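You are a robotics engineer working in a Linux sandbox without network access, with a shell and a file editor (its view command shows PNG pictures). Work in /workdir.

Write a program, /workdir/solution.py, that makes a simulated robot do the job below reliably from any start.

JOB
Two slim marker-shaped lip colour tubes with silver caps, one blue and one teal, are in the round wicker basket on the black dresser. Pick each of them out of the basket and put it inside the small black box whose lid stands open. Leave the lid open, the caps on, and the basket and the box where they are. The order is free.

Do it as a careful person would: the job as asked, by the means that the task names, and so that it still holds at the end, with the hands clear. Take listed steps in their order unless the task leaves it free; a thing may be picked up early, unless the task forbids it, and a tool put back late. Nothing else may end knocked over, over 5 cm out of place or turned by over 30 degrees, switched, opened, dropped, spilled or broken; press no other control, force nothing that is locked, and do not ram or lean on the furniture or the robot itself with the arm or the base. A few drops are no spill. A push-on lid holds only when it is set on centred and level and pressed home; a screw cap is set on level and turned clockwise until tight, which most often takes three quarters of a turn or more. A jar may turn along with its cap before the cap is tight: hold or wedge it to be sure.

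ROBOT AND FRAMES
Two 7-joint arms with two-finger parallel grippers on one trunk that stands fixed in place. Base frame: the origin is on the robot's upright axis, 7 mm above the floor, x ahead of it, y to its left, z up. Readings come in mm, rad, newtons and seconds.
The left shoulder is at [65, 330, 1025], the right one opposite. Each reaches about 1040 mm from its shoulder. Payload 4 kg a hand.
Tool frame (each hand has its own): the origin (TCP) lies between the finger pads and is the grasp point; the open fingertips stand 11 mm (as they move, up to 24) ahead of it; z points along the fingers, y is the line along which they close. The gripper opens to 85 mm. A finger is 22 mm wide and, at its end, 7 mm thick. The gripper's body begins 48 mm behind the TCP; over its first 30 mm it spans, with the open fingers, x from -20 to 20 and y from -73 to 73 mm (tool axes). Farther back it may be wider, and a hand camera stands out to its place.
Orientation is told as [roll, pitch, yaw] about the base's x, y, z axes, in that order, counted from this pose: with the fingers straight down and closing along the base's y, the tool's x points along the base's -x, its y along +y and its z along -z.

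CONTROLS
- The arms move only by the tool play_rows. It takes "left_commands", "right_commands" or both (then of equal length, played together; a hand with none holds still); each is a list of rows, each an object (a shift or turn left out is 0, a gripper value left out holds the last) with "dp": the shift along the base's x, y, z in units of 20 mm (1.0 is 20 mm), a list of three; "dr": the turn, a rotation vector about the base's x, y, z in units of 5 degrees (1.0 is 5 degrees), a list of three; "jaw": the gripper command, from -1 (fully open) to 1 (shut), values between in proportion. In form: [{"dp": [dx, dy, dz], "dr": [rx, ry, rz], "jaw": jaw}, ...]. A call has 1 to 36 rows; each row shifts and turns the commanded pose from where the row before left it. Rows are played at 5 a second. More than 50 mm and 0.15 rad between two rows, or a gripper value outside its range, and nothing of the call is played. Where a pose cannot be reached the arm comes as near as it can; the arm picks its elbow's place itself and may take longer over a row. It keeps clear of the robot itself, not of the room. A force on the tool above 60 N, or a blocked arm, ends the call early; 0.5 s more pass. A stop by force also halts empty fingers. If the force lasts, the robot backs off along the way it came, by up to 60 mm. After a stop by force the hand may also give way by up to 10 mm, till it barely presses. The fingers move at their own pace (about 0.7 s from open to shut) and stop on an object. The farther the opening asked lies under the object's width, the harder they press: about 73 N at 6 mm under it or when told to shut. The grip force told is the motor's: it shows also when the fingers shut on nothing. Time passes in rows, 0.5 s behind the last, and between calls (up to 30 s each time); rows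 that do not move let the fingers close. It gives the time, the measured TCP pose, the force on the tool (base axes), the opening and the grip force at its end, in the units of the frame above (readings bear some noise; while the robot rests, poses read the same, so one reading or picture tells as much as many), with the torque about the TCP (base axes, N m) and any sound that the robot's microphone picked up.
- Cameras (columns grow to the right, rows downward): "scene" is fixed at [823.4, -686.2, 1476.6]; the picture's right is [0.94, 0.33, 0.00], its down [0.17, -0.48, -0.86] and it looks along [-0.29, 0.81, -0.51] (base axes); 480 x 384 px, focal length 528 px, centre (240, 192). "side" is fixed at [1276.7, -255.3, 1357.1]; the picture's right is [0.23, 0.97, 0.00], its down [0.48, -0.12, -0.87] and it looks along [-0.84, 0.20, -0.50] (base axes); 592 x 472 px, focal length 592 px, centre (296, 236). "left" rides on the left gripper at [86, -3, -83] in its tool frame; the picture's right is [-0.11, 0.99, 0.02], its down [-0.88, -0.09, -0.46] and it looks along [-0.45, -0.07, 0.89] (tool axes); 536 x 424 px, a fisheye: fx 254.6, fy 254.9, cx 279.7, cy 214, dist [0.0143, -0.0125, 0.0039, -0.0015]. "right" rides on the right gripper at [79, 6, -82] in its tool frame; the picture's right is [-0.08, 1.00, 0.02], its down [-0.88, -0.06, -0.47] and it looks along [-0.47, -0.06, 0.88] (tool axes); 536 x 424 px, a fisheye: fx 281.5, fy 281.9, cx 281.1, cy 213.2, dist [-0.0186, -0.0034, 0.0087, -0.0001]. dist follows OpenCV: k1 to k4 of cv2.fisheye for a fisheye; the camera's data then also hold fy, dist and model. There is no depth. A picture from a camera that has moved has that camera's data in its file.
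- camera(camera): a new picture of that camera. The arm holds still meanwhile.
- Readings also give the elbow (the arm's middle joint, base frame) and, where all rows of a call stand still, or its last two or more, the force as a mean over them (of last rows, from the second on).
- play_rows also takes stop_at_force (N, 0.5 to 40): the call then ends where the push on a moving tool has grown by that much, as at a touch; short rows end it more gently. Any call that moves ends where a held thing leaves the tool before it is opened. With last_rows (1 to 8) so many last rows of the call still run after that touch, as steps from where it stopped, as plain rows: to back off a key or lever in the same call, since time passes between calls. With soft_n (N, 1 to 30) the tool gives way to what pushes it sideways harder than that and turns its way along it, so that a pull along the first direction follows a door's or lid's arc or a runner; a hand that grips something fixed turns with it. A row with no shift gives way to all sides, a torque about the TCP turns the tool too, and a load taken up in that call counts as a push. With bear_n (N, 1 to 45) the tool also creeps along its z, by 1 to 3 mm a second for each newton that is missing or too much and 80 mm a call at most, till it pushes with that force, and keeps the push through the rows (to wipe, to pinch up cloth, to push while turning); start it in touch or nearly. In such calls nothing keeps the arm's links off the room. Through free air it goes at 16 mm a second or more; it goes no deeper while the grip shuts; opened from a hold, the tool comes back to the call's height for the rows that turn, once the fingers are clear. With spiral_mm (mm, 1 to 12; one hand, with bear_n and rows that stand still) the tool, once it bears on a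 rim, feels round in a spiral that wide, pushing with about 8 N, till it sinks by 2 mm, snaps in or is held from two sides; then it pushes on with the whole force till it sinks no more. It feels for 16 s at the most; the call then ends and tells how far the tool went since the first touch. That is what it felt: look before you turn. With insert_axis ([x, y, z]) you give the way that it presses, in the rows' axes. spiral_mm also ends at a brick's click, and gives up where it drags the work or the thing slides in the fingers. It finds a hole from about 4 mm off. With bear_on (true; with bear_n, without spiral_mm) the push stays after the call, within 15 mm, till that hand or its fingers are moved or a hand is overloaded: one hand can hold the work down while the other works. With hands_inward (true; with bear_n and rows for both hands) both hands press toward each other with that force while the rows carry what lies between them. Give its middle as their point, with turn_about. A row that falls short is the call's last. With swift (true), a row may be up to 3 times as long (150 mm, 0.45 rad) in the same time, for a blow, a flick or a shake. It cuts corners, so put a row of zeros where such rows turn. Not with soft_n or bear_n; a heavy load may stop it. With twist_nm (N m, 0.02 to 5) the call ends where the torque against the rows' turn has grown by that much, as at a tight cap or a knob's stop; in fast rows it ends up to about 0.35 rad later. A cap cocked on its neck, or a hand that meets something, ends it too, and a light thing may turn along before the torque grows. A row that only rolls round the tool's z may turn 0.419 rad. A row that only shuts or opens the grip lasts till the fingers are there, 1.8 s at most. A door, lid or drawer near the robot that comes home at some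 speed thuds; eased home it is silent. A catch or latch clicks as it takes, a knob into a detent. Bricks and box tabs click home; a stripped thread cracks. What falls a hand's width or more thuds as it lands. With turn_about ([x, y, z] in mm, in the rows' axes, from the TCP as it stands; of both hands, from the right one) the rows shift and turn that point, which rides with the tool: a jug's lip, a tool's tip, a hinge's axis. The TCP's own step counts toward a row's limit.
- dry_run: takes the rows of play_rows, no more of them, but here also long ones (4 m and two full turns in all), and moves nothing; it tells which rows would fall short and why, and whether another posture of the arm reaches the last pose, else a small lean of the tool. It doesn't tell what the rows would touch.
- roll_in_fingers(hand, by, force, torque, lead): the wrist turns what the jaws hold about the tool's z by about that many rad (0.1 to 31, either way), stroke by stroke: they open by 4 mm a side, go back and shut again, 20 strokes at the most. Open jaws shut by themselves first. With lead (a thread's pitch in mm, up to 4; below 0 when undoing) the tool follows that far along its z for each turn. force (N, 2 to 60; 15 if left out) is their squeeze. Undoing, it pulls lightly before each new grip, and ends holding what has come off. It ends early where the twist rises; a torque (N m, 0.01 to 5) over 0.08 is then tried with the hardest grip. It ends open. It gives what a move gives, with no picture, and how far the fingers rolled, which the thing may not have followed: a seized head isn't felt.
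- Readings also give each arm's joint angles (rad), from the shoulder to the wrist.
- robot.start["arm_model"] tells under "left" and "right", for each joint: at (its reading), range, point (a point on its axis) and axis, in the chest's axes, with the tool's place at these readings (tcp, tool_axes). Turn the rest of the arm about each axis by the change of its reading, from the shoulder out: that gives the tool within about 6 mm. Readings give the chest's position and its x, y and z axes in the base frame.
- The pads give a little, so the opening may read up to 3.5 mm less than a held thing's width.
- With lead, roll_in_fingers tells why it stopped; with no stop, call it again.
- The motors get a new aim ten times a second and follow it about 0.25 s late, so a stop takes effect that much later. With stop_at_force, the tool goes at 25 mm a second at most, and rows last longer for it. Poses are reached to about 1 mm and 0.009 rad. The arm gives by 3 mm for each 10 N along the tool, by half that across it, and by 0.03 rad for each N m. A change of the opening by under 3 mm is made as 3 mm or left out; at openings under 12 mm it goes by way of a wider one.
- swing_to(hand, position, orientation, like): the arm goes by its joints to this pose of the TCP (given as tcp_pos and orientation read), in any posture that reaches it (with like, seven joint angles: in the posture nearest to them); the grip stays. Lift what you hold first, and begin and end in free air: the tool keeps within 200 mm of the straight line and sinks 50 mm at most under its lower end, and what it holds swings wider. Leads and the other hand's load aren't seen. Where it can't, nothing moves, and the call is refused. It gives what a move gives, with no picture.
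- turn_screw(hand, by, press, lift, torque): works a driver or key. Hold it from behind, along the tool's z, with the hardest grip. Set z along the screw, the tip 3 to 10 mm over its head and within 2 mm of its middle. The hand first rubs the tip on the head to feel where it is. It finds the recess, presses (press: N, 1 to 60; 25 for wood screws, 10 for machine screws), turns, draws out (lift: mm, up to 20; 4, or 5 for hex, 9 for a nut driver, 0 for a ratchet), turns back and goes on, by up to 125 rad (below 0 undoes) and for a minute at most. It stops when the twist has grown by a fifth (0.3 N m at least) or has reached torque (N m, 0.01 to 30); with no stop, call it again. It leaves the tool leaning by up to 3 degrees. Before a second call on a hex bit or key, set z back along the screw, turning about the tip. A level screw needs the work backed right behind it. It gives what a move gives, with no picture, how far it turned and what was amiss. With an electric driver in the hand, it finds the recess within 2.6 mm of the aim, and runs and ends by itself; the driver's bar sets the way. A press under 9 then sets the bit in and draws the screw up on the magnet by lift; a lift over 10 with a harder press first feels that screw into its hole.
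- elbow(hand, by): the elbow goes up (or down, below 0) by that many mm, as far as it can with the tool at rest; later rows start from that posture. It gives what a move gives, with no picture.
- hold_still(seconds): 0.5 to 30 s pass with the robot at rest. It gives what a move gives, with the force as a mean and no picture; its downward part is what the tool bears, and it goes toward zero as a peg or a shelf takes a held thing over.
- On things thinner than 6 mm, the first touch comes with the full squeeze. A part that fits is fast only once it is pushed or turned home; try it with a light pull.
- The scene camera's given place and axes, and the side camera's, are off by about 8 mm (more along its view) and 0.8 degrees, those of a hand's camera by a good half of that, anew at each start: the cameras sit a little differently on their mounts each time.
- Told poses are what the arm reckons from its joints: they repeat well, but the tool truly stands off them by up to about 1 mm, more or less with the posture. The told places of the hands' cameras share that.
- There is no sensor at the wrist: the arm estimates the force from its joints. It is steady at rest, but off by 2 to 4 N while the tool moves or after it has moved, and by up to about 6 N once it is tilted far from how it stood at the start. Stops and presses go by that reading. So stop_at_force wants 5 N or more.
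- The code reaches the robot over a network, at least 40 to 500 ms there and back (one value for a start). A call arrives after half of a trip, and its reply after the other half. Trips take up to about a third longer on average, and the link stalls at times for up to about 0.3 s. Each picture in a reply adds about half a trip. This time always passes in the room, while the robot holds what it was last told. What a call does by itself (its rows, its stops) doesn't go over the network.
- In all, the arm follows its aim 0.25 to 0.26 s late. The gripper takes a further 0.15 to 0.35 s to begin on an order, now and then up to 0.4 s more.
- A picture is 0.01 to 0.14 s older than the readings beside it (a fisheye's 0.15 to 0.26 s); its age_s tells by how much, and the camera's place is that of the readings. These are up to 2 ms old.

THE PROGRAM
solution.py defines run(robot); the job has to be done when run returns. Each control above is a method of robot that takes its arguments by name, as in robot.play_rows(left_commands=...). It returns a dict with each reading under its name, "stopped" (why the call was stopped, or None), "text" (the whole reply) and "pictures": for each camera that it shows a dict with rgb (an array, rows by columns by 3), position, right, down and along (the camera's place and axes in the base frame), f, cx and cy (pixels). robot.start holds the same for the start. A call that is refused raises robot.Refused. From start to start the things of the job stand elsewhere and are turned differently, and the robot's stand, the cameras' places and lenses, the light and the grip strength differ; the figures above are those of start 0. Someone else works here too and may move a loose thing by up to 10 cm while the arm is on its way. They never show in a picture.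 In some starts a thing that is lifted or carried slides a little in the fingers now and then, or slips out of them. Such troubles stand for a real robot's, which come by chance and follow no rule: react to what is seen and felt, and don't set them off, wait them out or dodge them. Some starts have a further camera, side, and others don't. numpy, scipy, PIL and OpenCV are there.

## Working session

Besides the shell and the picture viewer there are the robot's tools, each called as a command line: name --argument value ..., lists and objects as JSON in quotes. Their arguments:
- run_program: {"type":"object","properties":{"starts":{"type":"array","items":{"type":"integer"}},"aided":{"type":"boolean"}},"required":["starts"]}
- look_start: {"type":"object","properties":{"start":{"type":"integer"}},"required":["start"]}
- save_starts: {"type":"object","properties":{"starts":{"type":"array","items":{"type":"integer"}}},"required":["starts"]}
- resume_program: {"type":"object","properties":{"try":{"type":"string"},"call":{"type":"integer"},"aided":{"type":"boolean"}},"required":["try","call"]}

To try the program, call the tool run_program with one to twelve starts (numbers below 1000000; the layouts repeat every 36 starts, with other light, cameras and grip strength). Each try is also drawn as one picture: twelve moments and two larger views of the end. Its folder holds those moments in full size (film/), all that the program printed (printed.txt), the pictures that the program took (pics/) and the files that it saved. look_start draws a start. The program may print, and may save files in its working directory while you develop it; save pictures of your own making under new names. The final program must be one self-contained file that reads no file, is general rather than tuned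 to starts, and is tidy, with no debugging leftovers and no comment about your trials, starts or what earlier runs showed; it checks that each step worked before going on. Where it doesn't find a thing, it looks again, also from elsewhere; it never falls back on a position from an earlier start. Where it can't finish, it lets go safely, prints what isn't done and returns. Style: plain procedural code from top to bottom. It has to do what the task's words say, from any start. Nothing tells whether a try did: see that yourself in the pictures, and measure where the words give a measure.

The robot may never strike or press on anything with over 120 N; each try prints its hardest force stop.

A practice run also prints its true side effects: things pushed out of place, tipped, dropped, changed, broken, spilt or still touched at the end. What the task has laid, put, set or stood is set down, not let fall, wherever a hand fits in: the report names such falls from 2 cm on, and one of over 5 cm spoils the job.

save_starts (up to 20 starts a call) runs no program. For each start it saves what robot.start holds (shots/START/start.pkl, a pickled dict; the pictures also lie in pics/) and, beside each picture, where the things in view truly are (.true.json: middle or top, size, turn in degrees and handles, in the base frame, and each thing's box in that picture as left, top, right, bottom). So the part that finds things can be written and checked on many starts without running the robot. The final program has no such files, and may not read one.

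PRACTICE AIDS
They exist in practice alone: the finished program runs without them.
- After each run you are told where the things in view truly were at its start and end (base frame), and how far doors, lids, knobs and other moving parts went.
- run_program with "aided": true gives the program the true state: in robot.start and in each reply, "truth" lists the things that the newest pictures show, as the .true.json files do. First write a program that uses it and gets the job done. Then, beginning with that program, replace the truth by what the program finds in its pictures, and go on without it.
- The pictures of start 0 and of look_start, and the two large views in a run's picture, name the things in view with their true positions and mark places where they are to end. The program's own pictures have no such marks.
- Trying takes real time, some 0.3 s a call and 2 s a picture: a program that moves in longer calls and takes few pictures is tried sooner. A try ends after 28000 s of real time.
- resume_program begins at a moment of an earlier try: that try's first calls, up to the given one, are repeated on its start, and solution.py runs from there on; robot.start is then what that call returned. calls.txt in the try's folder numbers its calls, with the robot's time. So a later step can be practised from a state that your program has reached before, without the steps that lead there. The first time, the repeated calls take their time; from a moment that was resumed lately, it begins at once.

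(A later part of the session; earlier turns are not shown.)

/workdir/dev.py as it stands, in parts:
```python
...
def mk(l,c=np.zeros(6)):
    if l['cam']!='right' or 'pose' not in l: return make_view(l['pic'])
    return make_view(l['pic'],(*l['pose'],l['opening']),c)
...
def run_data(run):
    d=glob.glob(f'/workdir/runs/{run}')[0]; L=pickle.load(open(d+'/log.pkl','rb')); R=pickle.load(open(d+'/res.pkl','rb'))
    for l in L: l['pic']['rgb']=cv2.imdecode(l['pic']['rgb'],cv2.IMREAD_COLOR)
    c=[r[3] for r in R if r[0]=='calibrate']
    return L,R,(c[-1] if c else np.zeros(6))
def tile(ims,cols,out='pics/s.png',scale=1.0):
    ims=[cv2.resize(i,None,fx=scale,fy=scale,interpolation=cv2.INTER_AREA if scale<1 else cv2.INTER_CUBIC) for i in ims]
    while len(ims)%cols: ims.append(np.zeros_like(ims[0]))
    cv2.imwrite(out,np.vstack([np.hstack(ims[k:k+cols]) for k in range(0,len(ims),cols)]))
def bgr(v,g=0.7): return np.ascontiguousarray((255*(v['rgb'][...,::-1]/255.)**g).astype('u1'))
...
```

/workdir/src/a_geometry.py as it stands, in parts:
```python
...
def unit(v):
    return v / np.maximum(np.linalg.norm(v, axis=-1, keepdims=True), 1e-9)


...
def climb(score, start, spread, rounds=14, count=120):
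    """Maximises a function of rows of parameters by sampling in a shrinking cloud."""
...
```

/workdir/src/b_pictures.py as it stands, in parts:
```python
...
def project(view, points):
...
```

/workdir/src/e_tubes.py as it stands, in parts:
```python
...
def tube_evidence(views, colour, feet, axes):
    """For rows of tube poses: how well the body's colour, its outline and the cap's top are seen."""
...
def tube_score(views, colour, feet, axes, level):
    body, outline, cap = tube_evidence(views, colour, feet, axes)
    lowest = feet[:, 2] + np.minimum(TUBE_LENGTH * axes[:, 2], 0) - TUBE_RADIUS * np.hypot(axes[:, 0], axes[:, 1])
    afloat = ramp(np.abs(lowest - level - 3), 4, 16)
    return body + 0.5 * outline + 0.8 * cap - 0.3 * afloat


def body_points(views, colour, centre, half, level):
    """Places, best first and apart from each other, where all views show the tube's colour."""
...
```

```bash
cd /workdir && cat src/f_plan.py src/g_motion.py
```

```text
# ---------------------------------------------------------------- planning grasps and places

def block_distance(x, y, z, low, high):
    """Signed distance to a block, from separate coordinates."""
    over = [np.maximum(a - v, v - b) for v, a, b in zip((x, y, z), low, high)]
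    outside = np.sqrt(sum(np.maximum(o, 0) ** 2 for o in over))
    return outside + np.minimum(np.maximum(np.maximum(over[0], over[1]), over[2]), 0)


def tube_distance(points, tube):
    offset = points - tube["foot"]
    along = offset @ tube["axis"]
    across = np.sqrt(np.maximum((offset ** 2).sum(-1) - along ** 2, 0))
    return block_distance(across, along, 0, (-TUBE_RADIUS, 0, -99), (TUBE_RADIUS, TUBE_LENGTH, 99))


def box_distance(points, box):
    origin, axes = box_frame(box["pose"])
    x, y, z = np.moveaxis(((points - origin) @ axes).astype(np.float32), -1, 0)
    outer = block_distance(x, y, z, (-BOX_X, -BOX_Y, 0), (BOX_X, BOX_Y, BOX_HEIGHT))
    hollow = np.maximum(np.maximum(np.abs(x) - BOX_X, np.abs(y) - BOX_Y) + BOX_WALL, BOX_FLOOR - z)
    cos, sin = heading(box["lid"])[:2].tolist()
    y, z = y - BOX_Y, z - BOX_HEIGHT
    lid = block_distance(x, z * sin - y * cos, y * sin + z * cos, (-BOX_X, 0, 0), (BOX_X, LID_LENGTH, LID_DEPTH))
    return np.minimum(np.maximum(outer, -hollow), lid)


def basket_distance(points, basket):
    x, y, height = np.moveaxis((points - basket).astype(np.float32), -1, 0)
    radius, flare = np.hypot(x, y), BASKET_RIM - BASKET_FOOT
    part = np.clip(((radius - BASKET_FOOT) * flare + height * BASKET_HEIGHT) / (flare ** 2 + BASKET_HEIGHT ** 2), 0, 1)
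    wall = np.hypot(radius - BASKET_FOOT - part * flare, height - part * BASKET_HEIGHT) - 3
    return np.minimum(wall, np.where(radius < BASKET_FOOT, height - BASKET_FLOOR, height))


def placed(points, positions, axes):
    return positions[:, None] + points @ np.swapaxes(axes, 1, 2)


def clearance(scene, points, positions, axes, tubes):
    """For rows of tool poses, the gap between points of the tool and the things on the dresser."""
    gaps = [np.zeros(0)]
    for k in range(0, len(positions), 400):
        cloud = placed(points, positions[k:k + 400], axes[k:k + 400])
        distances = [box_distance(cloud, scene.box), basket_distance(cloud, scene.basket)]
        gaps.append(np.min([d.min(1) for d in distances + [tube_distance(cloud, t) for t in tubes]], 0))
    return np.concatenate(gaps)


def gap_cost(gap):
    return np.where(gap > -2, 10 * np.exp(-np.maximum(gap, -2) / 4), np.inf)


def pose_cost(scene, positions, axes):
    """How awkward tool poses are; the wrist keeps away from the side where the fan stands."""
    span = stretch(positions, axes)
    easy = slanted(azimuth_of(positions.T), 40.0)
    twist = np.degrees(np.arccos(np.clip(((easy * axes).sum((1, 2)) - 1) / 2, -1, 1)))
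    leftward = (positions - HAND_LENGTH * axes[:, :, 2] - SHOULDER) @ heading(azimuth_of(scene.basket) + 90)
    cost = 0.6 * ramp(span, REACH - 30, REACH) + 0.5 * (twist / 60) ** 2 + ramp(leftward, 50, 120)
    return np.where((span < REACH) & (span > 300) & (leftward < 120), cost, np.inf)


def make_hold(slant, depth):
    """A tube in the tool frame, at an angle to the fingers and gripped so far below its top."""
    corner = np.sign(slant) * np.interp(abs(slant), (0, 25, 55, 80), (0, 1, 1, 0))
    on_pads = np.array([-9 * corner, 0, np.interp(abs(slant), (55, 80), (22, 18))])
    axis = slanted(0.0, slant).T @ UP
    return {"foot": on_pads - (TUBE_LENGTH - depth) * axis, "axis": axis, "slant": slant,
            "cost": ((32 - depth) / 12) ** 2}


def best_pick(scene, tube, hold, others):
    """The cost, position and axes of the best way to take a tube in a given hold."""
    lean = Rotation.align_vectors([tube["axis"]], [UP])[0].as_matrix()
    axes = lean @ slanted(np.arange(0, 360, 6.0), hold["slant"])
    positions = tube["foot"] - axes @ hold["foot"]
    costs = pose_cost(scene, positions, axes) + hold["cost"]
    ok = np.isfinite(costs)
    wide = np.vstack(hand_parts(APPROACH_OPENING))
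    swept = np.vstack([np.vstack(hand_parts(2 * TUBE_RADIUS)[:2])] + [wide - d * UP for d in (0, 18, 36, STAND_OFF)])
    costs[ok] += gap_cost(clearance(scene, swept, positions[ok], axes[ok], others))
    k = costs.argmin()
    return costs[k], positions[k], axes[k]


def box_spots(scene):
    """Places for a tube's foot on the box's floor, each with its cost."""
    local = grid((-35, -30, -24, 0, 24, 30, 35), (-27, -22, -16, 0, 16), [BOX_FLOOR])
    gaps = (np.array([BOX_X, BOX_Y]) - BOX_WALL - TUBE_RADIUS - np.abs(local[:, :2])).min(1)
    return in_box_frame(scene.box["pose"][None], local)[0], gap_cost(gaps)


def spare_spots(scene):
    """Places in the basket where a tube can be stood up, to be taken anew."""
    spots = scene.basket + np.vstack([BASKET_FLOOR * UP, ring(28, BASKET_FLOOR, 8)])
    return spots, np.full(len(spots), 12.0)


def place_options(scene, hold, spots, spot_costs, others):
    """All ways to stand a held tube upright on the spots: cost, spot number, position, axes."""
    for tube in others:
        gaps = np.min([tube_distance(spots + h * UP, tube) for h in (9, 30, 60, 90)], 0) - TUBE_RADIUS
        spot_costs = spot_costs + gap_cost(gaps / 2)
    number, swing = grid(np.arange(len(spots)), np.arange(-90, 91, 6)).T
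    number = number.astype(int)
    upright = Rotation.align_vectors([UP], [slanted(0.0, hold["slant"]) @ hold["axis"]])[0].as_matrix()
    axes = turn(UP, azimuth_of(spots.mean(0)) + swing) @ upright @ slanted(0.0, hold["slant"])
    positions = spots[number] - axes @ hold["foot"]
    costs = pose_cost(scene, positions, axes) + spot_costs[number]
    ok = np.isfinite(costs)
    hand = np.vstack(hand_parts(RELEASE_OPENING))
    costs[ok] += gap_cost(clearance(scene, hand, positions[ok], axes[ok], others))
    ok = np.isfinite(costs)
    return costs[ok], number[ok], positions[ok], axes[ok]


def cost_for_next(options, spots):
    """For each spot, the least cost of placing one more tube once that spot is taken."""
    costs, number, positions, axes = [np.concatenate(part) for part in zip(*options)]
    order = np.argsort(costs)
    keep = np.concatenate([order[number[order] == k][:12] for k in range(len(spots))])
    cloud = placed(np.vstack(hand_parts(RELEASE_OPENING)), positions[keep], axes[keep])
    result = []
    for spot in spots:
        hand_gap = tube_distance(cloud, {"foot": spot, "axis": UP}).min(1)
        tube_gap = np.linalg.norm(spots[number[keep]] - spot, axis=1) - 2 * TUBE_RADIUS
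        result.append(np.min(costs[keep] + gap_cost(hand_gap) + gap_cost(tube_gap / 2), initial=40))
    return np.array(result)


def best_place(scene, holds, extra, others, one_more, may_set_aside):
    """The number of the best hold, each with its extra cost, and the tool pose that sets the tube down."""
    spots, spot_costs = box_spots(scene)
    options = [place_options(scene, hold, spots, spot_costs, others) for hold in holds]
    if one_more:
        following = cost_for_next(options, spots)
        options = [(o[0] + following[o[1]] - following.min(), *o[1:]) for o in options]
    choices = list(enumerate(options))
    if may_set_aside:
        choices += enumerate(place_options(scene, hold, *spare_spots(scene), others) for hold in holds)
    choices = [(o[0].min() + extra[k], k, o[2][o[0].argmin()], o[3][o[0].argmin()]) for k, o in choices if len(o[0])]
    if not choices:
        raise Trouble("the hand finds no room to set the tube into the box")
    return min(choices, key=lambda choice: choice[0])


def plan_grasp(scene, colour):
    """The hold and the tool pose for taking a tube so that it can be set down afterwards."""
    tube, others = scene.tubes[colour], other_tubes(scene, colour)
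    standing = tube["axis"][2] > 0.99
    slants = np.arange(21, 61, 3.0) if standing else np.arange(-108, 109, 6.0)
    holds = [make_hold(slant, depth) for slant in slants for depth in (32, 24, 17)]
    picks = [best_pick(scene, tube, hold, others) for hold in holds]
    usable = [k for k in np.argsort([pick[0] for pick in picks])[:45] if np.isfinite(picks[k][0])]
    if not usable:
        raise Trouble(f"the hand finds no room to take the {colour} tube")
    _, k, _, _ = best_place(scene, [holds[k] for k in usable], [picks[k][0] for k in usable], others,
                            len(still_to_do(scene)) > 1, not standing)
    return holds[usable[k]], *picks[usable[k]][1:]


def other_tubes(scene, colour):
    return [tube for name, tube in scene.tubes.items() if name != colour]


def is_in_box(scene, tube):
    origin, axes = box_frame(scene.box["pose"])
    foot, middle = (tube["foot"] + np.outer((0, TUBE_LENGTH / 2), tube["axis"]) - origin) @ axes
    return bool(np.all(np.abs([foot[:2], middle[:2]]) < (BOX_X - BOX_WALL, BOX_Y - BOX_WALL))
                and middle[2] < BOX_HEIGHT + 8)


def still_to_do(scene):
    return [c for c in COLOURS if c not in scene.tubes or not is_in_box(scene, scene.tubes[c])]


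# ---------------------------------------------------------------- moving and looking

def note(rig, reading):
    rig.position = np.array(reading["right_tcp_pos"], float)
    rig.axes = Rotation.from_euler("xyz", reading["right_orientation"]).as_matrix() @ FINGERS_DOWN
    rig.opening, rig.squeeze = reading["right_opening"], reading["right_gripper_force"]
    rig.stopped = reading.get("stopped")


def way_to(rig, position, axes):
    """The shift and the rotation vector that lead from the tool's pose to another."""
    return position - rig.position, np.degrees(Rotation.from_matrix(axes @ rig.axes.T).as_rotvec())


def is_at(rig, position, axes, tolerance=4.0):
    shift, twist = way_to(rig, position, axes)
    return np.linalg.norm(shift) < tolerance and np.linalg.norm(twist) < tolerance / 2


def glide(rig, position, axes, step=30.0, **stops):
    """Moves the tool in a straight line, so many mm a row."""
    shift, twist = way_to(rig, position, axes)
    count = int(np.clip(np.ceil(max(np.linalg.norm(shift) / step, np.linalg.norm(twist) / 6)), 1, 34))
    row = {"dp": (shift / count / 20).tolist(), "dr": (twist / count / 5).tolist()}
    note(rig, rig.robot.play_rows(right_commands=[row] * count + [{"dp": [0, 0, 0]}] * 2, **stops))


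def move(rig, position, axes, step=30.0, **stops):
    """Glides to a pose and makes sure that the tool got there."""
    glide(rig, position, axes, step, **stops)
    if not rig.stopped and not is_at(rig, position, axes, 1.8):
        glide(rig, position, axes, step, **stops)
    if not is_at(rig, position, axes):
        raise Trouble(rig.stopped or "the arm fell short of its aim")


def posture(position, axes):
    """Joint angles for a tool pose, with the elbow straight above the line from shoulder to wrist."""
    x, y, z = position - HAND_LENGTH * axes[:, 2] - SHOULDER
    span = min(np.linalg.norm([x, y, z]), REACH)
    bend = np.arccos((span ** 2 - UPPER_ARM ** 2 - FOREARM ** 2) / (2 * UPPER_ARM * FOREARM))
    lean = np.arctan2(np.hypot(x, y), z) - np.arctan2(FOREARM * np.sin(bend), UPPER_ARM + FOREARM * np.cos(bend))
    swing = np.arctan2(y, x)
    w = Rotation.from_euler("ZY", [swing, lean + bend]).as_matrix().T @ axes * (-1, -1, 1)
    side = np.sign(w[0, 2]) or 1.0
    return [swing, lean, 0.0, bend, -np.arctan2(side * w[1, 2], side * w[0, 2]),
            side * np.arccos(np.clip(w[2, 2], -1, 1)), -np.arctan2(side * w[2, 1], -side * w[2, 0])]


def travel(rig, position, axes):
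    """Goes through free air to a pose, by the joints, and comes to rest there."""
    angles = Rotation.from_matrix(axes @ FINGERS_DOWN).as_euler("xyz").tolist()
    try:
        rig.robot.swing_to(hand="right", position=position.tolist(), orientation=angles,
                           like=[float(q) for q in posture(position, axes)])
        note(rig, rig.robot.hold_still(seconds=0.6))
    except rig.robot.Refused:
        pass
    if not is_at(rig, position, axes):
        move(rig, position, axes)


def set_opening(rig, opening):
    note(rig, rig.robot.play_rows(right_commands=[{"jaw": 1 - 2 * opening / 85}]))


def is_holding(rig):
    return rig.squeeze > 6 and 12 < rig.opening < 23


def within_reach(position, axes, pivot):
    """The pose leaned back about a pivot just so far that the arm can reach it."""
    for angle in np.arange(0, 30, 0.5):
        lean = turn(heading(azimuth_of(pivot) - 90), angle)
        leaned = pivot + lean @ (position - pivot), lean @ axes
        if stretch(*leaned) < REACH:
            break
    return leaned


def photograph(rig):
    picture = rig.robot.camera(camera="right")["pictures"]["right"]
    return make_view(picture, (rig.position, rig.axes, rig.opening), rig.correction)


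def look_at(rig, target, swing, back, roll=0.0):
    """A picture of a place on the dresser from above, from so far back along an azimuth."""
    azimuth = azimuth_of(target) + swing
    distance, tilt = grid(back + np.arange(-60, 200, 10), np.arange(15, 66, 2.5)).T
    axes = slanted(azimuth, tilt) @ turn(UP, roll)
    positions = target - distance[:, None] * heading(azimuth) + (VIEW_HEIGHT + 0.5 * abs(roll)) * UP
    sight = np.einsum("ki,kij->kj", target + 45 * UP - positions, axes) - CAMERA_IN_TOOL
    off_centre = np.degrees(np.arccos(unit(sight) @ unit(np.array([-0.42, 0, 0.9]))))
    span = stretch(positions, axes)
    costs = np.abs(distance - back) / 8 + off_centre ** 2 / 30 + np.abs(span - np.clip(span, 340, REACH - 10)) * 5
    travel(rig, positions[costs.argmin()], axes[costs.argmin()])
    return photograph(rig)
```

```bash
cd /workdir && cat src/h_job.py hooks.py make.py dev.py rep.py lg.sh
```

```text
# ---------------------------------------------------------------- finding the things

def withdraw_left_hand(robot):
    """Draws the idle hand back from the fan and then aside, out of the right arm's way."""
    x, y, _ = robot.start["left_tcp_pos"]
    for shift in (np.array([min(210 - x, 0), 0, 0]), np.array([0, max(220 - y, 0), 0])):
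        count = int(np.ceil(np.linalg.norm(shift) / 30))
        if count:
            robot.play_rows(left_commands=[{"dp": (shift / count / 20).tolist()}] * count)


def survey(rig):
    """Wide views of the room, from the hand and from the fixed cameras."""
    views = []
    for azimuth in (-20.0, 45.0):
        travel(rig, SURVEY_POSITION, slanted(azimuth, 52.0))
        views.append(photograph(rig))
    for name in ("scene", "side"):
        if name in rig.robot.start["pictures"]:
            views.append(make_view(rig.robot.camera(camera=name)["pictures"][name]))
    return views


def view_basket(rig, place, shift=0.0):
    return [look_at(rig, place, swing + shift, back) for swing, back in ((48, 140), (-22, 130))]


def view_box(rig, place, shift=0.0):
    return [look_at(rig, place, swing + shift, back) for swing, back in ((-25, 90), (35, 60))]


def find_basket(rig, wide, level):
    """The basket's middle and a view of it from above."""
    for place in best_places(lambda centres: rough_basket_score(wide, centres), 3):
        view = look_at(rig, place, 15, 60)
        basket = fit_basket([view], place, level)
        if basket is not None:
            return basket, view
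    raise Trouble("the basket was not found")


def find_box(rig, wide, basket):
    """A view from above that shows the box, and the box's rough place."""
    near = lambda centres: ramp(-np.linalg.norm(centres - basket, axis=1), -600, -350)
    beside = basket + 240 * heading(azimuth_of(basket) - 75)
    for attempt in range(4):
        places = best_places(lambda centres: rough_box_score(wide, centres) * near(centres), 2)
        place = (places[0], beside, places[0], places[1])[attempt]
        wide = wide + [look_at(rig, place, 35, 30)]
        box = fit_box(wide[-1:], place, DRESSER_NOMINAL + np.arange(-18, 19, 6), 200)
        if box is not None:
            return np.r_[box["pose"][:2], DRESSER_NOMINAL], wide[-1]
    raise Trouble("the box was not found")


def measure_scene(rig):
    """Finds the basket and the box, calibrates the hand camera on them and measures the box."""
    for _ in range(3):
        wide = survey(rig)
        try:
            basket, above_basket = find_basket(rig, wide, DRESSER_NOMINAL)
            place, above_box = find_box(rig, wide + [above_basket], basket)
        except Trouble as trouble:
            print(trouble, "- looking again")
            continue
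        views = [above_box] + [look_at(rig, place, *how) for how in ((0, 60, -50), (0, 60, 50), (-20, 40))]
        basket_views = view_basket(rig, basket)
        rig.correction = calibrate([above_basket] + views + basket_views)
        box = fit_box(views, place, DRESSER_NOMINAL + np.arange(-25, 26, 5), 130)
        if box is not None:
            level = box["pose"][2]
            return SimpleNamespace(box=box, basket=np.r_[basket[:2], level], level=level, tubes={}), basket_views
    raise Trouble("the basket and the box were not both found")


def update_tubes(scene, views, place, colours):
    for colour in colours:
        tube = fit_tube(views, colour, place, 150, scene.level)
        if tube is not None:
            scene.tubes[colour] = tube


def find_tubes(rig, scene, views=None):
    """Measures the tubes that aren't in the box: first in the basket, then all along the way to the box."""
    wanted = still_to_do(scene)
    for colour in wanted:
        scene.tubes.pop(colour, None)
    box = scene.box["pose"][:3]
    behind = 110 * heading(azimuth_of(box) + 20)
    between = (scene.basket + box) / 2
    for place, shift in ((None, 0), (between, 0), (None, 22), (box, -15), (between + behind, 10), (box - between + box, 0)):
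        views = views or view_basket(rig, scene.basket if place is None else place, shift)
        if place is None:
            basket = fit_basket(views, scene.basket, scene.level)
            place = scene.basket = scene.basket if basket is None else basket
        update_tubes(scene, views, place, [c for c in wanted if c not in scene.tubes])
        if all(colour in scene.tubes for colour in wanted):
            return
        views = None


def inspect_box(rig, scene):
    """Measures the box anew, and the tubes in it."""
    expected = [c for c in COLOURS if c not in still_to_do(scene)]
    for colour in expected:
        del scene.tubes[colour]
    for shift in (0, 20):
        place = scene.box["pose"][:3]
        views = view_box(rig, place, shift)
        scene.box = fit_box(views, place, [scene.level], 190) or scene.box
        update_tubes(scene, views, scene.box["pose"][:3], [c for c in expected if c not in scene.tubes])
        if all(colour in scene.tubes for colour in expected):
            return


# ---------------------------------------------------------------- taking and setting down

def follow_tube(view, colour, tube, level):
    """The small shift that puts a tube where a close view shows it, or None if it isn't there."""
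    sight = unit(tube["foot"] + TUBE_LENGTH * tube["axis"] - view["origin"])
    across = lambda shifts: shifts - np.outer(shifts @ sight, sight)

    def evidence(shifts):
        body, _, cap = tube_evidence([view], colour, tube["foot"] + across(shifts), np.tile(tube["axis"], (len(shifts), 1)))
        return np.maximum(body, cap) + 0.3 * np.minimum(body, cap) - ramp(np.linalg.norm(shifts, axis=1), 5, 12)

    shift, value = climb(evidence, np.zeros(3), (2.5, 2.5, 2.5), 8, 60)
    return across(shift[None])[0] if value > 0.35 else None


def pick(rig, scene, colour):
    """Takes a tube and lifts it clear of the basket; returns how it lies in the hand."""
    hold, position, axes = plan_grasp(scene, colour)
    tube = scene.tubes[colour]
    ready = position - STAND_OFF * axes[:, 2]
    travel(rig, *within_reach(np.r_[ready[:2], scene.level + VIEW_HEIGHT - 10], axes, ready + 60 * UP))
    set_opening(rig, APPROACH_OPENING)
    move(rig, *within_reach(ready, axes, ready))
    shift = follow_tube(photograph(rig), colour, tube, scene.level)
    if shift is None:
        raise Trouble(f"the {colour} tube is no longer where it was")
    shift[2] = 0
    tube = dict(tube, foot=tube["foot"] + shift)
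    move(rig, position + shift, axes, 10, stop_at_force=14)
    if follow_tube(photograph(rig), colour, tube, scene.level) is None:
        raise Trouble(f"the {colour} tube is not between the fingers")
    set_opening(rig, GRIP_OPENING)
    if not is_holding(rig):
        raise Trouble(f"the fingers missed the {colour} tube")
    del scene.tubes[colour]
    hold = dict(hold, foot=(tube["foot"] - rig.position) @ rig.axes * (1, 0, 1))
    photograph(rig)
    return hold


def carry_to(rig, hold, foot, axes):
    """Brings the held tube's foot to a point."""
    move(rig, *within_reach(foot - axes @ hold["foot"], axes, foot), 22)
    if not is_holding(rig):
        raise Trouble("the tube slipped out of the fingers")


def carrying_height(scene, start, goal):
    """The height at which a tube's foot passes over the basket's rim and the lid."""
    way = np.linspace(start, goal, 20)
    for height in scene.level + np.arange(BASKET_HEIGHT + 28, 190, 10):
        way[:, 2] = height
        if box_distance(way[:, None] + ring(60, 45), scene.box).min() > 12 and box_distance(way, scene.box).min() > 25:
            break
    return height


def box_seems_moved(view, box):
    """Whether a view that should show the box's rim or latch in their places fails to."""
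    origin, axes = box_frame(box["pose"])
    rim = origin + ring(1, 0, 40).clip(-0.7, 0.7) / 0.7 * (BOX_X, BOX_Y, 0) @ axes.T + BOX_HEIGHT * UP
    in_view = np.isfinite(sample(view, "light", rim)).mean()
    rim_seen = climb(lambda poses: rim_score([view], poses), box["pose"], (1, 1, 0, 1), 3, 36)[1]
    latch = origin + lid_points(box["lid"], grid((-5, 0, 5), [LID_LENGTH], (0, 3, 6))) @ axes.T
    latch = sample(view, "gold", latch)
    if rim_seen > 0.3 * min(in_view / 0.75, 1) + 0.05 or (latch > 0.5).sum() >= 2:
        return False
    return in_view > 0.4 or np.isfinite(latch).all()


def remeasure_box(rig, scene, hold, foot):
    """Looks at the box from beside it with the tube in hand; tells whether it has been moved."""
    axes = slanted(azimuth_of(foot) - 15, 35.0) if 15 < hold["slant"] < 65 else rig.axes
    carry_to(rig, hold, foot, axes)
    box = fit_box([photograph(rig)], scene.box["pose"][:3], [scene.level], 190)
    if box is None:
        return False
    shift = box["pose"] - scene.box["pose"]
    if np.linalg.norm(shift[:2]) < 4 and abs((shift[3] + 90) % 180 - 90) < 4:
        return False
    scene.box = box
    return True


def lower(rig, hold, position, axes):
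    """Lowers the tube until it is felt to stand; tells whether it got down to the floor."""
    spot = position + axes @ hold["foot"]
    height = lambda: (rig.position + rig.axes @ hold["foot"] - spot)[2]
    glide(rig, *within_reach(position + 14 * UP, axes, spot + 14 * UP), 8, stop_at_force=9)
    for force in (5, 9):
        if is_holding(rig) and 4 < height() < 30:
            glide(rig, position - 7 * UP, axes, 2.5, stop_at_force=force)
    if not is_holding(rig):
        raise Trouble("the tube slipped out of the fingers")
    return height() < 15


def set_down(rig, scene, colour, hold):
    """Carries the held tube to its spot, stands it there and lets it go."""
    others = other_tubes(scene, colour)
    for attempt in range(5):
        _, _, position, axes = best_place(scene, [hold], [0], others, len(still_to_do(scene)) > 1, True)
        spot, start = position + axes @ hold["foot"], rig.position + rig.axes @ hold["foot"]
        high = carrying_height(scene, start, spot)
        carry_to(rig, hold, np.r_[start[:2], high], rig.axes)
        photograph(rig)
        beside = scene.box["pose"][:3] + 130 * unit(scene.basket - scene.box["pose"][:3])
        if remeasure_box(rig, scene, hold, np.r_[beside[:2], high]):
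            continue
        for height in (high, spot[2] + BOX_HEIGHT + 18):
            carry_to(rig, hold, np.r_[spot[:2], height], axes)
            doubt = box_seems_moved(photograph(rig), scene.box) and attempt < 2
            if doubt:
                break
        if not doubt and lower(rig, hold, position, axes):
            photograph(rig)
            set_opening(rig, RELEASE_OPENING)
            scene.tubes[colour] = {"foot": spot, "axis": UP}
            return
    raise Trouble(f"the {colour} tube could not be lowered into the box")


def rise(rig, scene):
    """Lifts the hand straight up until it is clear of everything, and opens it."""
    for lift in (45, 250):
        height = min(rig.position[2] + lift, scene.level + VIEW_HEIGHT)
        if height > rig.position[2] + 5:
            position = np.r_[rig.position[:2], height]
            glide(rig, *within_reach(position, rig.axes, position), 12 if lift < 50 else 30)
    set_opening(rig, 85)


def do_job(rig):
    withdraw_left_hand(rig.robot)
    scene, views = measure_scene(rig)
    for attempt in range(8):
        find_tubes(rig, scene, views)
        views = None
        ready = [c for c in still_to_do(scene) if c in scene.tubes]
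        if not ready:
            break
        ready.sort(key=lambda c: np.linalg.norm(scene.tubes[c]["foot"] - SHOULDER))
        colour = ready[attempt % 2 if attempt > 1 and len(ready) > 1 else 0]
        try:
            set_down(rig, scene, colour, pick(rig, scene, colour))
        except Trouble as trouble:
            print(trouble)
        rise(rig, scene)
        inspect_box(rig, scene)
        if not still_to_do(scene):
            break
    return still_to_do(scene)


def run(robot):
    rig = SimpleNamespace(robot=robot, correction=np.zeros(6))
    note(rig, robot.start)
    try:
        left_over = do_job(rig)
    except (Trouble, robot.Refused) as trouble:
        print(trouble)
        left_over = COLOURS
    for colour in left_over:
        print(f"Not done: the {colour} tube was not seen inside the box.")
    if not left_over:
        print("Done: both tubes are inside the box.")


# ---- development hooks
import pickle as _pickle, time as _time, traceback as _tb, sys as _sys
_LOG = []; _TXT = []; _T = {}
def _f(x):
    if isinstance(x, dict): return '{' + ' '.join(f'{k}={_f(v)}' for k, v in x.items() if k != 'rgb') + '}'
    if isinstance(x, np.ndarray) and x.shape == (3, 3):
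        z = x[:, 2]; return f'<az{np.degrees(np.arctan2(z[1], z[0])):.0f} t{np.degrees(np.arccos(-z[2])):.0f}>'
    if isinstance(x, (list, tuple, np.ndarray)): return '[' + ' '.join(_f(v) for v in x) + ']'
    if isinstance(x, (float, np.floating)): return f'{x:.2f}' if abs(x) < 3 else f'{x:.1f}'
    return str(x)
class _Proxy:
    def __init__(s, r): s.r = r; s.start = r.start; s.Refused = r.Refused; s.last = r.start; s.n = 0
    def __getattr__(s, name):
        def call(**kw):
            who = '/'.join(f.name for f in _tb.extract_stack()[-6:-1] if f.name not in ('w', 'run', '<listcomp>', '<module>', 'do_job'))
            try: r = getattr(s.r, name)(**kw)
            except s.Refused as e: _TXT.append(f'REFUSED {name} {who} {e}'); raise
            s.n += 1
            if name == 'camera':
                p = dict(r['pictures'][kw['camera']]); p['rgb'] = cv2.imencode('.png', p['rgb'])[1]
                R = Rotation.from_euler('xyz', s.last['right_orientation']).as_matrix() @ FINGERS_DOWN
                tr = [t for t in r.get('truth', []) if t['name'] in ('lip gloss', 'lip gloss cap', 'wicker basket', 'bangle box', 'bangle box lid')]
                _LOG.append(dict(n=s.n, tag=who, cam=kw['camera'], pic=p, pose=(np.array(s.last['right_tcp_pos']), R), opening=s.last['right_opening'], truth=tr))
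                _TXT.append(f'{s.n} PIC#{len(_LOG) - 1} {kw["camera"]} {who} ' + ' '.join(f"{t['name'][-5:]}{_f([int(v) for v in t.get('centre', t.get('top'))])}t{t.get('tilt')}" for t in tr if t['name'] in ('lip gloss', 'bangle box', 'wicker basket')))
            else:
                s.last = r; R = Rotation.from_euler('xyz', r['right_orientation']).as_matrix() @ FINGERS_DOWN
                _TXT.append(f'{s.n} {r["time_s"]:.0f}s {name} {who} {_f(r["right_tcp_pos"])}{_f(R)} o{r["right_opening"]} g{r["right_gripper_force"]} F{_f(r["right_wrist_force"])} q{_f(r["right_joint angles"])} {(r["stopped"] or "")[:90]}')
            return r
        return call
def _wrap(name):
    fn = globals()[name]
    def w(*a, **k):
        t = _time.time(); r = fn(*a, **k)
        _TXT.append(f'   = {name} {" ".join(x for x in a if isinstance(x, str))} {_f(r)} ({_time.time() - t:.1f}s)')
        _RES.append((name, len(_LOG), [x for x in a if isinstance(x, str)], _pickle.loads(_pickle.dumps(r))))
        return r
    globals()[name] = w
_RES = []
for _n in _HOOKED: _wrap(_n)
_run = run
def run(robot):
    try: _run(_Proxy(robot))
    except Exception: print(_tb.format_exc()[-600:]); _TXT.append(_tb.format_exc())
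    finally:
        _pickle.dump(_LOG, open('log.pkl', 'wb')); _pickle.dump(_RES, open('res.pkl', 'wb')); open('log.txt', 'w').write('\n'.join(_TXT) + '\n')
import glob,sys
s=''.join(open(f).read() for f in sorted(glob.glob('/workdir/src/*.py')))
if 'final' not in sys.argv:
    s+="\n_HOOKED=['calibrate','fit_box','fit_basket','fit_tube','plan_grasp','best_place','follow_tube','box_seems_moved','remeasure_box']\n"+open('/workdir/hooks.py').read()
open('/workdir/solution.py','w').write(s); compile(s,'s','exec')
import glob,pickle,time,numpy as np
exec(''.join(open(f).read() for f in sorted(glob.glob('/workdir/src/*.py'))))
np.set_printoptions(precision=2,suppress=True,linewidth=220)
def load(run): return pickle.load(open(glob.glob(f'/workdir/runs/{run}/log.pkl')[0],'rb'))
def mk(l,c=np.zeros(6)):
    if l['cam']!='right' or 'pose' not in l: return make_view(l['pic'])
    return make_view(l['pic'],(*l['pose'],l['opening']),c)
wrap=lambda a,m=360:(a+m/2)%m-m/2
def run_data(run):
    d=glob.glob(f'/workdir/runs/{run}')[0]; L=pickle.load(open(d+'/log.pkl','rb')); R=pickle.load(open(d+'/res.pkl','rb'))
    for l in L: l['pic']['rgb']=cv2.imdecode(l['pic']['rgb'],cv2.IMREAD_COLOR)
    c=[r[3] for r in R if r[0]=='calibrate']
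    return L,R,(c[-1] if c else np.zeros(6))
def tile(ims,cols,out='pics/s.png',scale=1.0):
    ims=[cv2.resize(i,None,fx=scale,fy=scale,interpolation=cv2.INTER_AREA if scale<1 else cv2.INTER_CUBIC) for i in ims]
    while len(ims)%cols: ims.append(np.zeros_like(ims[0]))
    cv2.imwrite(out,np.vstack([np.hstack(ims[k:k+cols]) for k in range(0,len(ims),cols)]))
def bgr(v,g=0.7): return np.ascontiguousarray((255*(v['rgb'][...,::-1]/255.)**g).astype('u1'))
def dots(im,v,P,col=(0,255,0)):
    for u in project(v,P).reshape(-1,2): cv2.circle(im,(int(round(u[0])),int(round(u[1]))),0,col,-1)
from dev import *
import sys,re
def true_tubes(l):
    G=[t for t in l['truth'] if t['name']=='lip gloss']; C=[np.array(t['centre']) for t in l['truth'] if t['name']=='lip gloss cap']; out=[]
    for g in G:
        c=np.array(g['centre']); k=[x for x in C if 40<np.linalg.norm(x-c)<49]
        a=unit(k[0]-c) if k else (UP if not g.get('tilt') else None)
        if g.get('tilt')==0: a=UP
        out.append((c,a,g.get('tilt')))
    return out
if __name__=='__main__':
  for d in sorted(glob.glob(f'runs/{sys.argv[1]}*'),key=lambda d:int(d.split('start')[1])):
    L,R,c=run_data(d.split('/')[1]); s=int(d.split('start')[1]); txt=open(d+'/log.txt').read()
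    o=f'{s}({s%36})'
    boxes={tuple(t['top']) for l in L for t in l['truth'] if t['name']=='bangle box' and 'top' in t}
    bas={tuple(t['centre']) for l in L for t in l['truth'] if t['name']=='wicker basket'}
    if len(boxes)>1: o+=f' BOXMOVED{sorted(boxes)}'
    if len(bas)>1: o+=f' BASKETMOVED{sorted(bas)}'
    be=[];te=[];sc=[];bs=[]
    for name,n,a,r in R:
        tr=[t for l in L[max(n-4,0):n] for t in l['truth']]
        if name=='fit_box' and r is not None and n>8:
            b=[t for t in tr if t['name']=='bangle box' and 'top' in t]
            if b: be.append(np.r_[r['pose'][:3]+[0,0,4]-b[-1]['top'],wrap(r['pose'][3]-b[-1]['yaw'])]); bs.append(r['score'])
        if name=='fit_box' and r is None: o+=f' nobox@{n}'
        if name=='fit_tube':
            if r is None: o+=f' no{a[0]}@{n}'; continue
            G=[t for t in tr if t['name']=='lip gloss']; sc.append(r['score'])
            if G:
                g=min(G,key=lambda t:np.linalg.norm(r['foot']+36*r['axis']-t['centre'])); e=r['foot']+36*r['axis']-g['centre']; te.append(e)
                tl=np.degrees(np.arccos(r['axis'][2]))
                if np.linalg.norm(e[:2])>3.5 or abs(tl-g['tilt'])>3 or g['tilt']>3: o+=f' TUBE@{n}{e} tilt{tl:.0f}/{g["tilt"]}'
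        if name in('box_seems_moved','remeasure_box') and r: o+=f' {name}@{n}'
        if name=='follow_tube' and r is None: o+=f' nofollow@{n}'
    mx=lambda E:np.array(E)[np.abs(E).argmax(0),range(len(E[0]))].round(1) if len(E) else None
    o+=f' box{mx(be)} {min(bs,default=0):.2f} tube{mx(te)} {min(sc,default=0):.2f}'
    ref=None; sl=[]
    for k,l in enumerate(L):
        if not(12<l['opening']<23): ref=None; continue
        p,A=l['pose']; G=[g for g in true_tubes(l) if np.linalg.norm(g[0]-p)<80 and abs((g[0]-p)@A[:,1])<8]
        if not G: continue
        x=(G[0][0]-p)@A
        if ref is None: ref=x
        elif np.linalg.norm(x-ref)>2.5: sl.append(f'{k}:{(x-ref).round()}t{G[0][2]}')
    if sl: o+=' SLIDE '+' '.join(sl)
    o+=' '+' '.join(sorted(set(re.findall(r'REFUSED \S+|left the tool|Traceback',txt))))
    print(re.sub(r' +',' ',o),'|',open(d+'/printed.txt').read().replace('Done: both tubes are inside the box.','ok').strip().replace('\n','; ')[-200:])
#!/bin/bash
# lg.sh RUN from to : compact log
awk -v a=$2 -v b=$3 '{ if ($1+0>0) n=$1+0; if (n>=a && n<=b) print }' runs/$1/log.txt | grep -v hold_still | sed -E 's/ q\[[^]]*\]//; s/e box\[[^]]*\]t(None|0)//g; s/asket\[[^]]*\]t0//; s/(measure_scene|set_down|find_tubes|inspect_box|view_box|view_basket|look_at)\///g; s/play_rows //; s/right //; s/\/photograph//; s/ +/ /g' | cut -c1-200
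```

```bash
cd /workdir && ls runs | tr '\n' ' ' && ./lg.sh 007_start97 25 60 && cat > t14.py <<'E'
from dev import *
L,R,c=run_data('007_start97')
ims=[]
for k in (13,14,15,16,17,18):
    v=mk(L[k],c); print(k,L[k]['tag'],[(t['name'],t.get('centre'),t.get('tilt')) for t in L[k]['truth'] if 'gloss' in t['name']]); ims.append(bgr(v))
tile(ims,3)
E
python3 t14.py
```

```text
003_start0 004_start0 005_start1 005_start10 005_start11 005_start16 005_start19 005_start2 005_start4 005_start5 005_start6 005_start7 005_start8 005_start9 006_start72 006_start74 006_start75 006_start95 007_start100 007_start101 007_start104 007_start105 007_start106 007_start72 007_start78 007_start84 007_start86 007_start90 007_start97 007_start98 25 60s swing_to travel [679.2 7.4 1075.0]<az85 t55> o85.2 g0.0 F[0.90 1.50 -0.30] 
27 PIC#9 photograph gloss[676 171 911]t0 gloss[707 132 911]t0 
28 72s swing_to travel [565.5 113.9 1075.2]<az15 t55> o85.2 g0.0 F[-1.00 -1.00 -0.30] 
30 PIC#10 photograph gloss[676 171 911]t0 gloss[707 132 911]t0 
 = calibrate [-1.15 -0.26 5.8 0.04 0.11 0.29] (1.3s)
 = fit_box {pose=[869.3 -99.9 871.5 130.5] lid=107.5 score=0.87 lids=[1.38 0.45] red=0.49} (0.9s)
 = fit_basket [691.2 147.1 871.5] (0.0s)
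 = fit_tube blue {foot=[676.6 171.1 874.5] axis=[0.00 0.00 1.00] score=1.94} (1.8s)
 = fit_tube teal {foot=[707.0 131.3 875.0] axis=[0.00 0.00 1.00] score=2.01} (1.2s)
 = best_place [3.3 8 [861.0 -63.8 972.6] <az10 t36>] (1.0s)
 = plan_grasp teal [{foot=[-52.5 0.00 81.9] axis=[0.59 0.00 -0.81] slant=36.0 cost=0.44} [705.8 125.7 972.1] <az78 t36>] (1.2s)
31 89s swing_to pick/travel [698.8 93.9 1066.2]<az78 t36> o85.2 g0.1 F[0.80 -1.50 -0.90] 
33 92s pick/set_opening [698.6 94.0 1066.5]<az78 t36> o39.9 g0.1 F[0.90 -1.40 -0.90] 
34 94s pick/move/glide [699.3 94.1 1016.3]<az78 t36> o39.9 g0.1 F[2.00 -0.30 -1.00] 
35 PIC#11 pick gloss[676 171 911]t0 gloss[707 132 911]t0 
 = follow_tube teal [0.37 0.52 0.08] (0.0s)
36 98s pick/move/glide [705.8 126.7 972.3]<az78 t36> o39.9 g0.0 F[0.10 0.00 -1.30] 
37 PIC#12 pick gloss[676 171 911]t0 gloss[707 132 911]t0 
 = follow_tube teal [-0.21 -0.68 0.10] (0.0s)
38 100s pick/set_opening [705.8 126.7 972.5]<az78 t36> o18.3 g19.3 F[0.00 0.10 -1.30] 
39 PIC#13 pick gloss[676 171 911]t0 gloss[707 132 911]t0 
 = best_place [2.62 0 [892.0 -107.0 973.1] <az-8 t36>] (0.1s)
40 103s carry_to/move/glide [702.5 124.5 1089.9]<az75 t37> o14.1 g0.1 F[1.50 0.60 -1.60] stopped in row 7 (hand): the held thing left the tool; the commanded pose is now the
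41 105s rise/set_opening [702.4 124.4 1089.9]<az75 t37> o85.2 g0.0 F[0.40 -0.50 -1.80] 
42 111s swing_to travel [780.6 -85.6 1076.7]<az-9 t42> o85.2 g0.0 F[-1.70 -0.30 -3.1] 
44 PIC#14 photograph gloss[675 172 911]t0 gloss[703 133 884]t90 
45 119s swing_to travel [831.5 -146.3 1076.5]<az51 t37> o85.2 g0.1 F[-1.20 0.80 0.50] 
47 PIC#15 photograph gloss[675 172 911]t0 gloss[703 133 884]t90 
 = fit_box {pose=[869.2 -100.0 871.5 130.8] lid=109.0 score=0.81 lids=[1.47 0.40] red=0.52} (0.3s)
48 124s swing_to travel [679.6 7.2 1076.6]<az85 t55> o85.2 g0.0 F[1.40 1.40 -2.20] 
50 PIC#16 photograph gloss[675 172 911]t0 gloss[703 133 884]t90 
51 136s swing_to travel [565.3 113.5 1076.5]<az15 t55> o85.2 g0.1 F[-1.30 1.80 -1.10] 
53 PIC#17 photograph gloss[675 172 911]t0 gloss[703 133 884]t90 
 = fit_basket [688.1 151.6 871.5] (0.0s)
 = fit_tube blue {foot=[675.8 171.0 875.0] axis=[0.00 0.00 1.00] score=1.91} (1.8s)
 = fit_tube teal {foot=[713.4 99.0 878.0] axis=[-0.35 0.75 0.57] score=1.36} (1.8s)
 = best_place [16.4 0 [872.1 -74.9 950.2] <az-38 t72>] (0.2s)
 = plan_grasp teal [{foot=[-65.6 0.00 39.7] axis=[0.95 0.00 -0.31] slant=72.0 cost=0.00} [686.4 144.1 933.9] <az65 t23>] (0.7s)
54 152s swing_to pick/travel [676.7 124.3 1066.1]<az63 t25> o85.2 g0.0 F[1.70 0.70 -1.20] 
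56 155s pick/set_opening [676.7 124.2 1066.4]<az63 t25> o40.5 g0.2 F[1.60 0.60 -1.20] 
57 157s pick/move/glide [676.9 123.7 984.4]<az66 t24> o40.5 g0.0 F[-0.60 -0.20 -1.30] 
58 PIC#18 pick gloss[675 172 911]t0 gloss[703 133 884]t90 
 = follow_tube teal None (0.0s)
59 159s rise/glide [676.7 123.7 1029.0]<az65 t24> o40.5 g0.1 F[-0.40 -1.50 -0.90] 
60 161s rise/glide [676.5 123.9 1077.6]<az62 t26> o40.5 g0.0 F[1.20 0.20 -0.30] 
13 pick/photograph [('lip gloss', [676.0, 171.0, 911.0], 0), ('lip gloss', [707.0, 132.0, 911.0], 0), ('lip gloss cap', [706.0, 132.0, 956.0], 0), ('lip gloss cap', [676.0, 171.0, 956.0], 0)]
14 inspect_box/view_box/look_at/photograph [('lip gloss', [675.0, 172.0, 911.0], 0), ('lip gloss', [703.0, 133.0, 884.0], 90), ('lip gloss cap', [675.0, 172.0, 956.0], 0)]
15 inspect_box/view_box/look_at/photograph [('lip gloss', [675.0, 172.0, 911.0], 0), ('lip gloss', [703.0, 133.0, 884.0], 90)]
16 find_tubes/view_basket/look_at/photograph [('lip gloss', [675.0, 172.0, 911.0], 0), ('lip gloss', [703.0, 133.0, 884.0], 90), ('lip gloss cap', [675.0, 172.0, 956.0], 0), ('lip gloss cap', [693.0, 177.0, 884.0], 90)]
17 find_tubes/view_basket/look_at/photograph [('lip gloss', [675.0, 172.0, 911.0], 0), ('lip gloss', [703.0, 133.0, 884.0], 90), ('lip gloss cap', [675.0, 172.0, 956.0], 0), ('lip gloss cap', [693.0, 177.0, 884.0], 90)]
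18 pick/photograph [('lip gloss', [675.0, 172.0, 911.0], 0), ('lip gloss', [703.0, 133.0, 884.0], 90), ('lip gloss cap', [675.0, 172.0, 956.0], 0), ('lip gloss cap', [693.0, 177.0, 884.0], 90)]
```

View /workdir/pics/s.png

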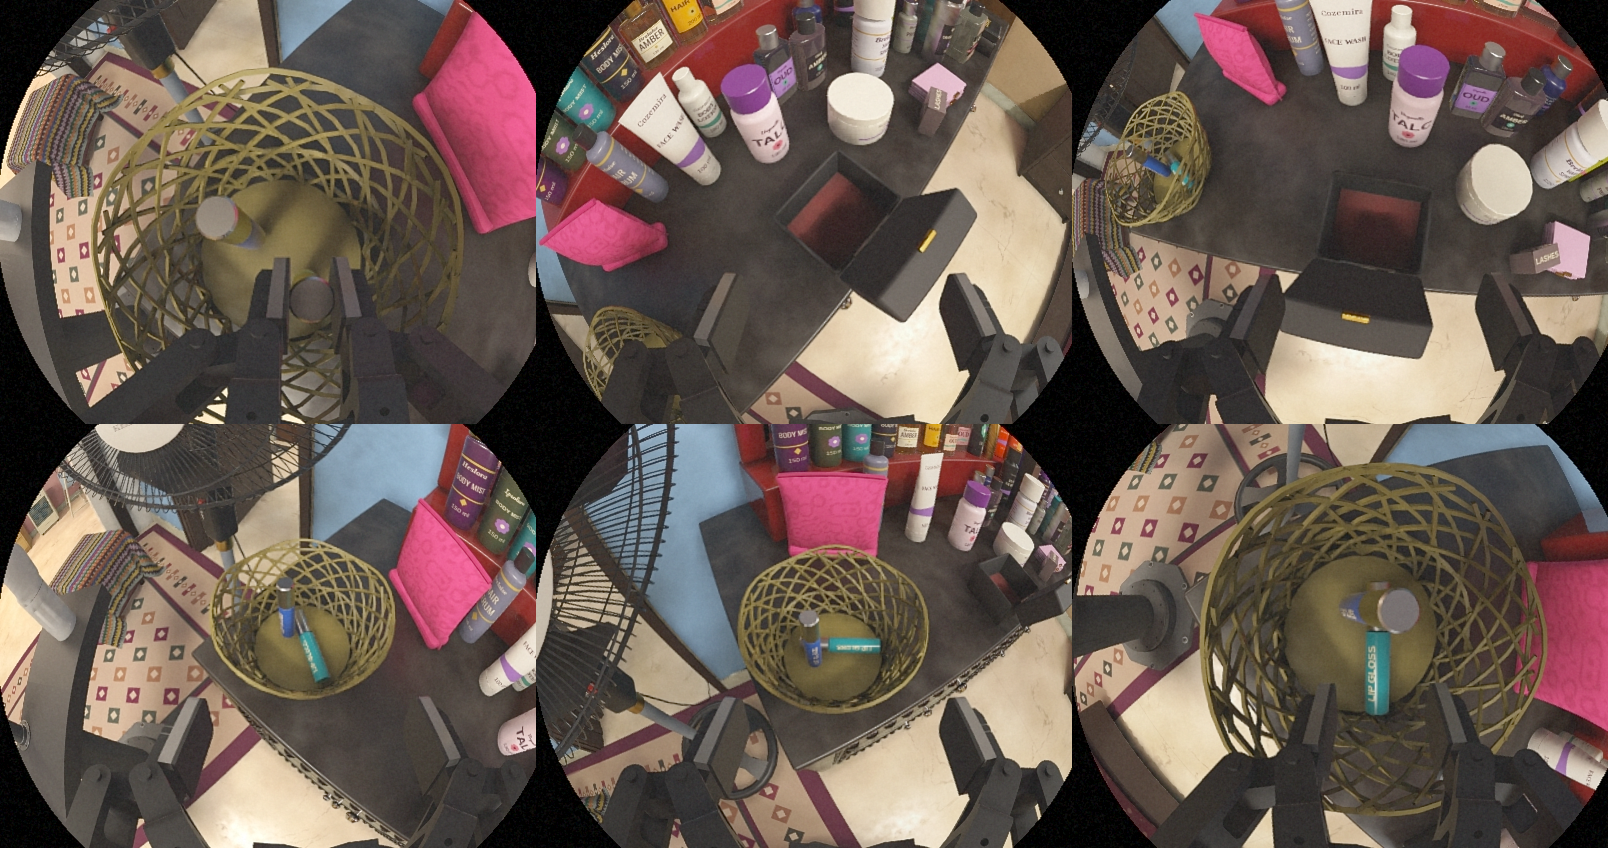

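```bash
cd /workdir && cat > t15.py <<'E'
from dev import *
L,R,c=run_data('007_start97')
V=[mk(L[k],c) for k in (16,17)]
ax=unit(np.array([693,177,884.])-[703,133,884]); foot=np.array([703,133,884.])-36*ax
for name,f,a in (('true',foot,ax),('flip',foot+64*ax,-ax),('wrong',np.array([713.4,99,878]),unit(np.array([-.35,.75,.57])))):
    print(name,np.round(tube_evidence(V,'teal',f[None],a[None]),2).ravel(),tube_score(V,'teal',f[None],a[None],871.5))
free = lambda x: tube_score(V,'teal', x[:, :3] - 49 * unit(x[:, 3:]), unit(x[:, 3:]), 871.5)
b,v=climb(free,np.r_[foot+49*ax,ax],(3,3,3,.07,.07,.07),12,100); print(b,v,np.round(tube_evidence(V,'teal',(b[:3]-49*unit(b[3:]))[None],unit(b[3:])[None]),2).ravel())
print(body_points(V,'teal',np.array([688,151,871.5]),150,871.5))
ims=[]
for v in V:
    u=project(v,foot+49*ax).astype(int); s=(slice(u[1]-70,u[1]+70),slice(u[0]-70,u[0]+70))
    ims+= [bgr(v)[s]]+[cv2.cvtColor((np.nan_to_num(v[k][s])*255).astype('u1'),cv2.COLOR_GRAY2BGR) for k in ('teal','gold')]
tile(ims,3,scale=3)
E
python3 t15.py; cat runs/007_start97/printed.txt; ls runs/007_start97
```

```text
true [0.69 0.93 0.  ] [1.16]
flip [0.69 0.93 0.02] [1.17]
wrong [0.67 0.82 0.34] [1.35]
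[699.37 141.06 886.99  -0.31   0.97   0.13] 1.2267496303224843 [0.75 0.9  0.04]
[array([708. , 106. , 881.5]), array([698. , 156. , 881.5]), array([693. , 126. , 926.5])]
the tube slipped out of the fingers
the teal tube is no longer where it was
the teal tube is no longer where it was
the teal tube is no longer where it was
the teal tube is no longer where it was
the teal tube is no longer where it was
the teal tube is no longer where it was
Not done: the teal tube was not seen inside the box.
calls.txt
film
film.png
log.pkl
log.txt
pics
printed.txt
res.pkl
solution.py
```

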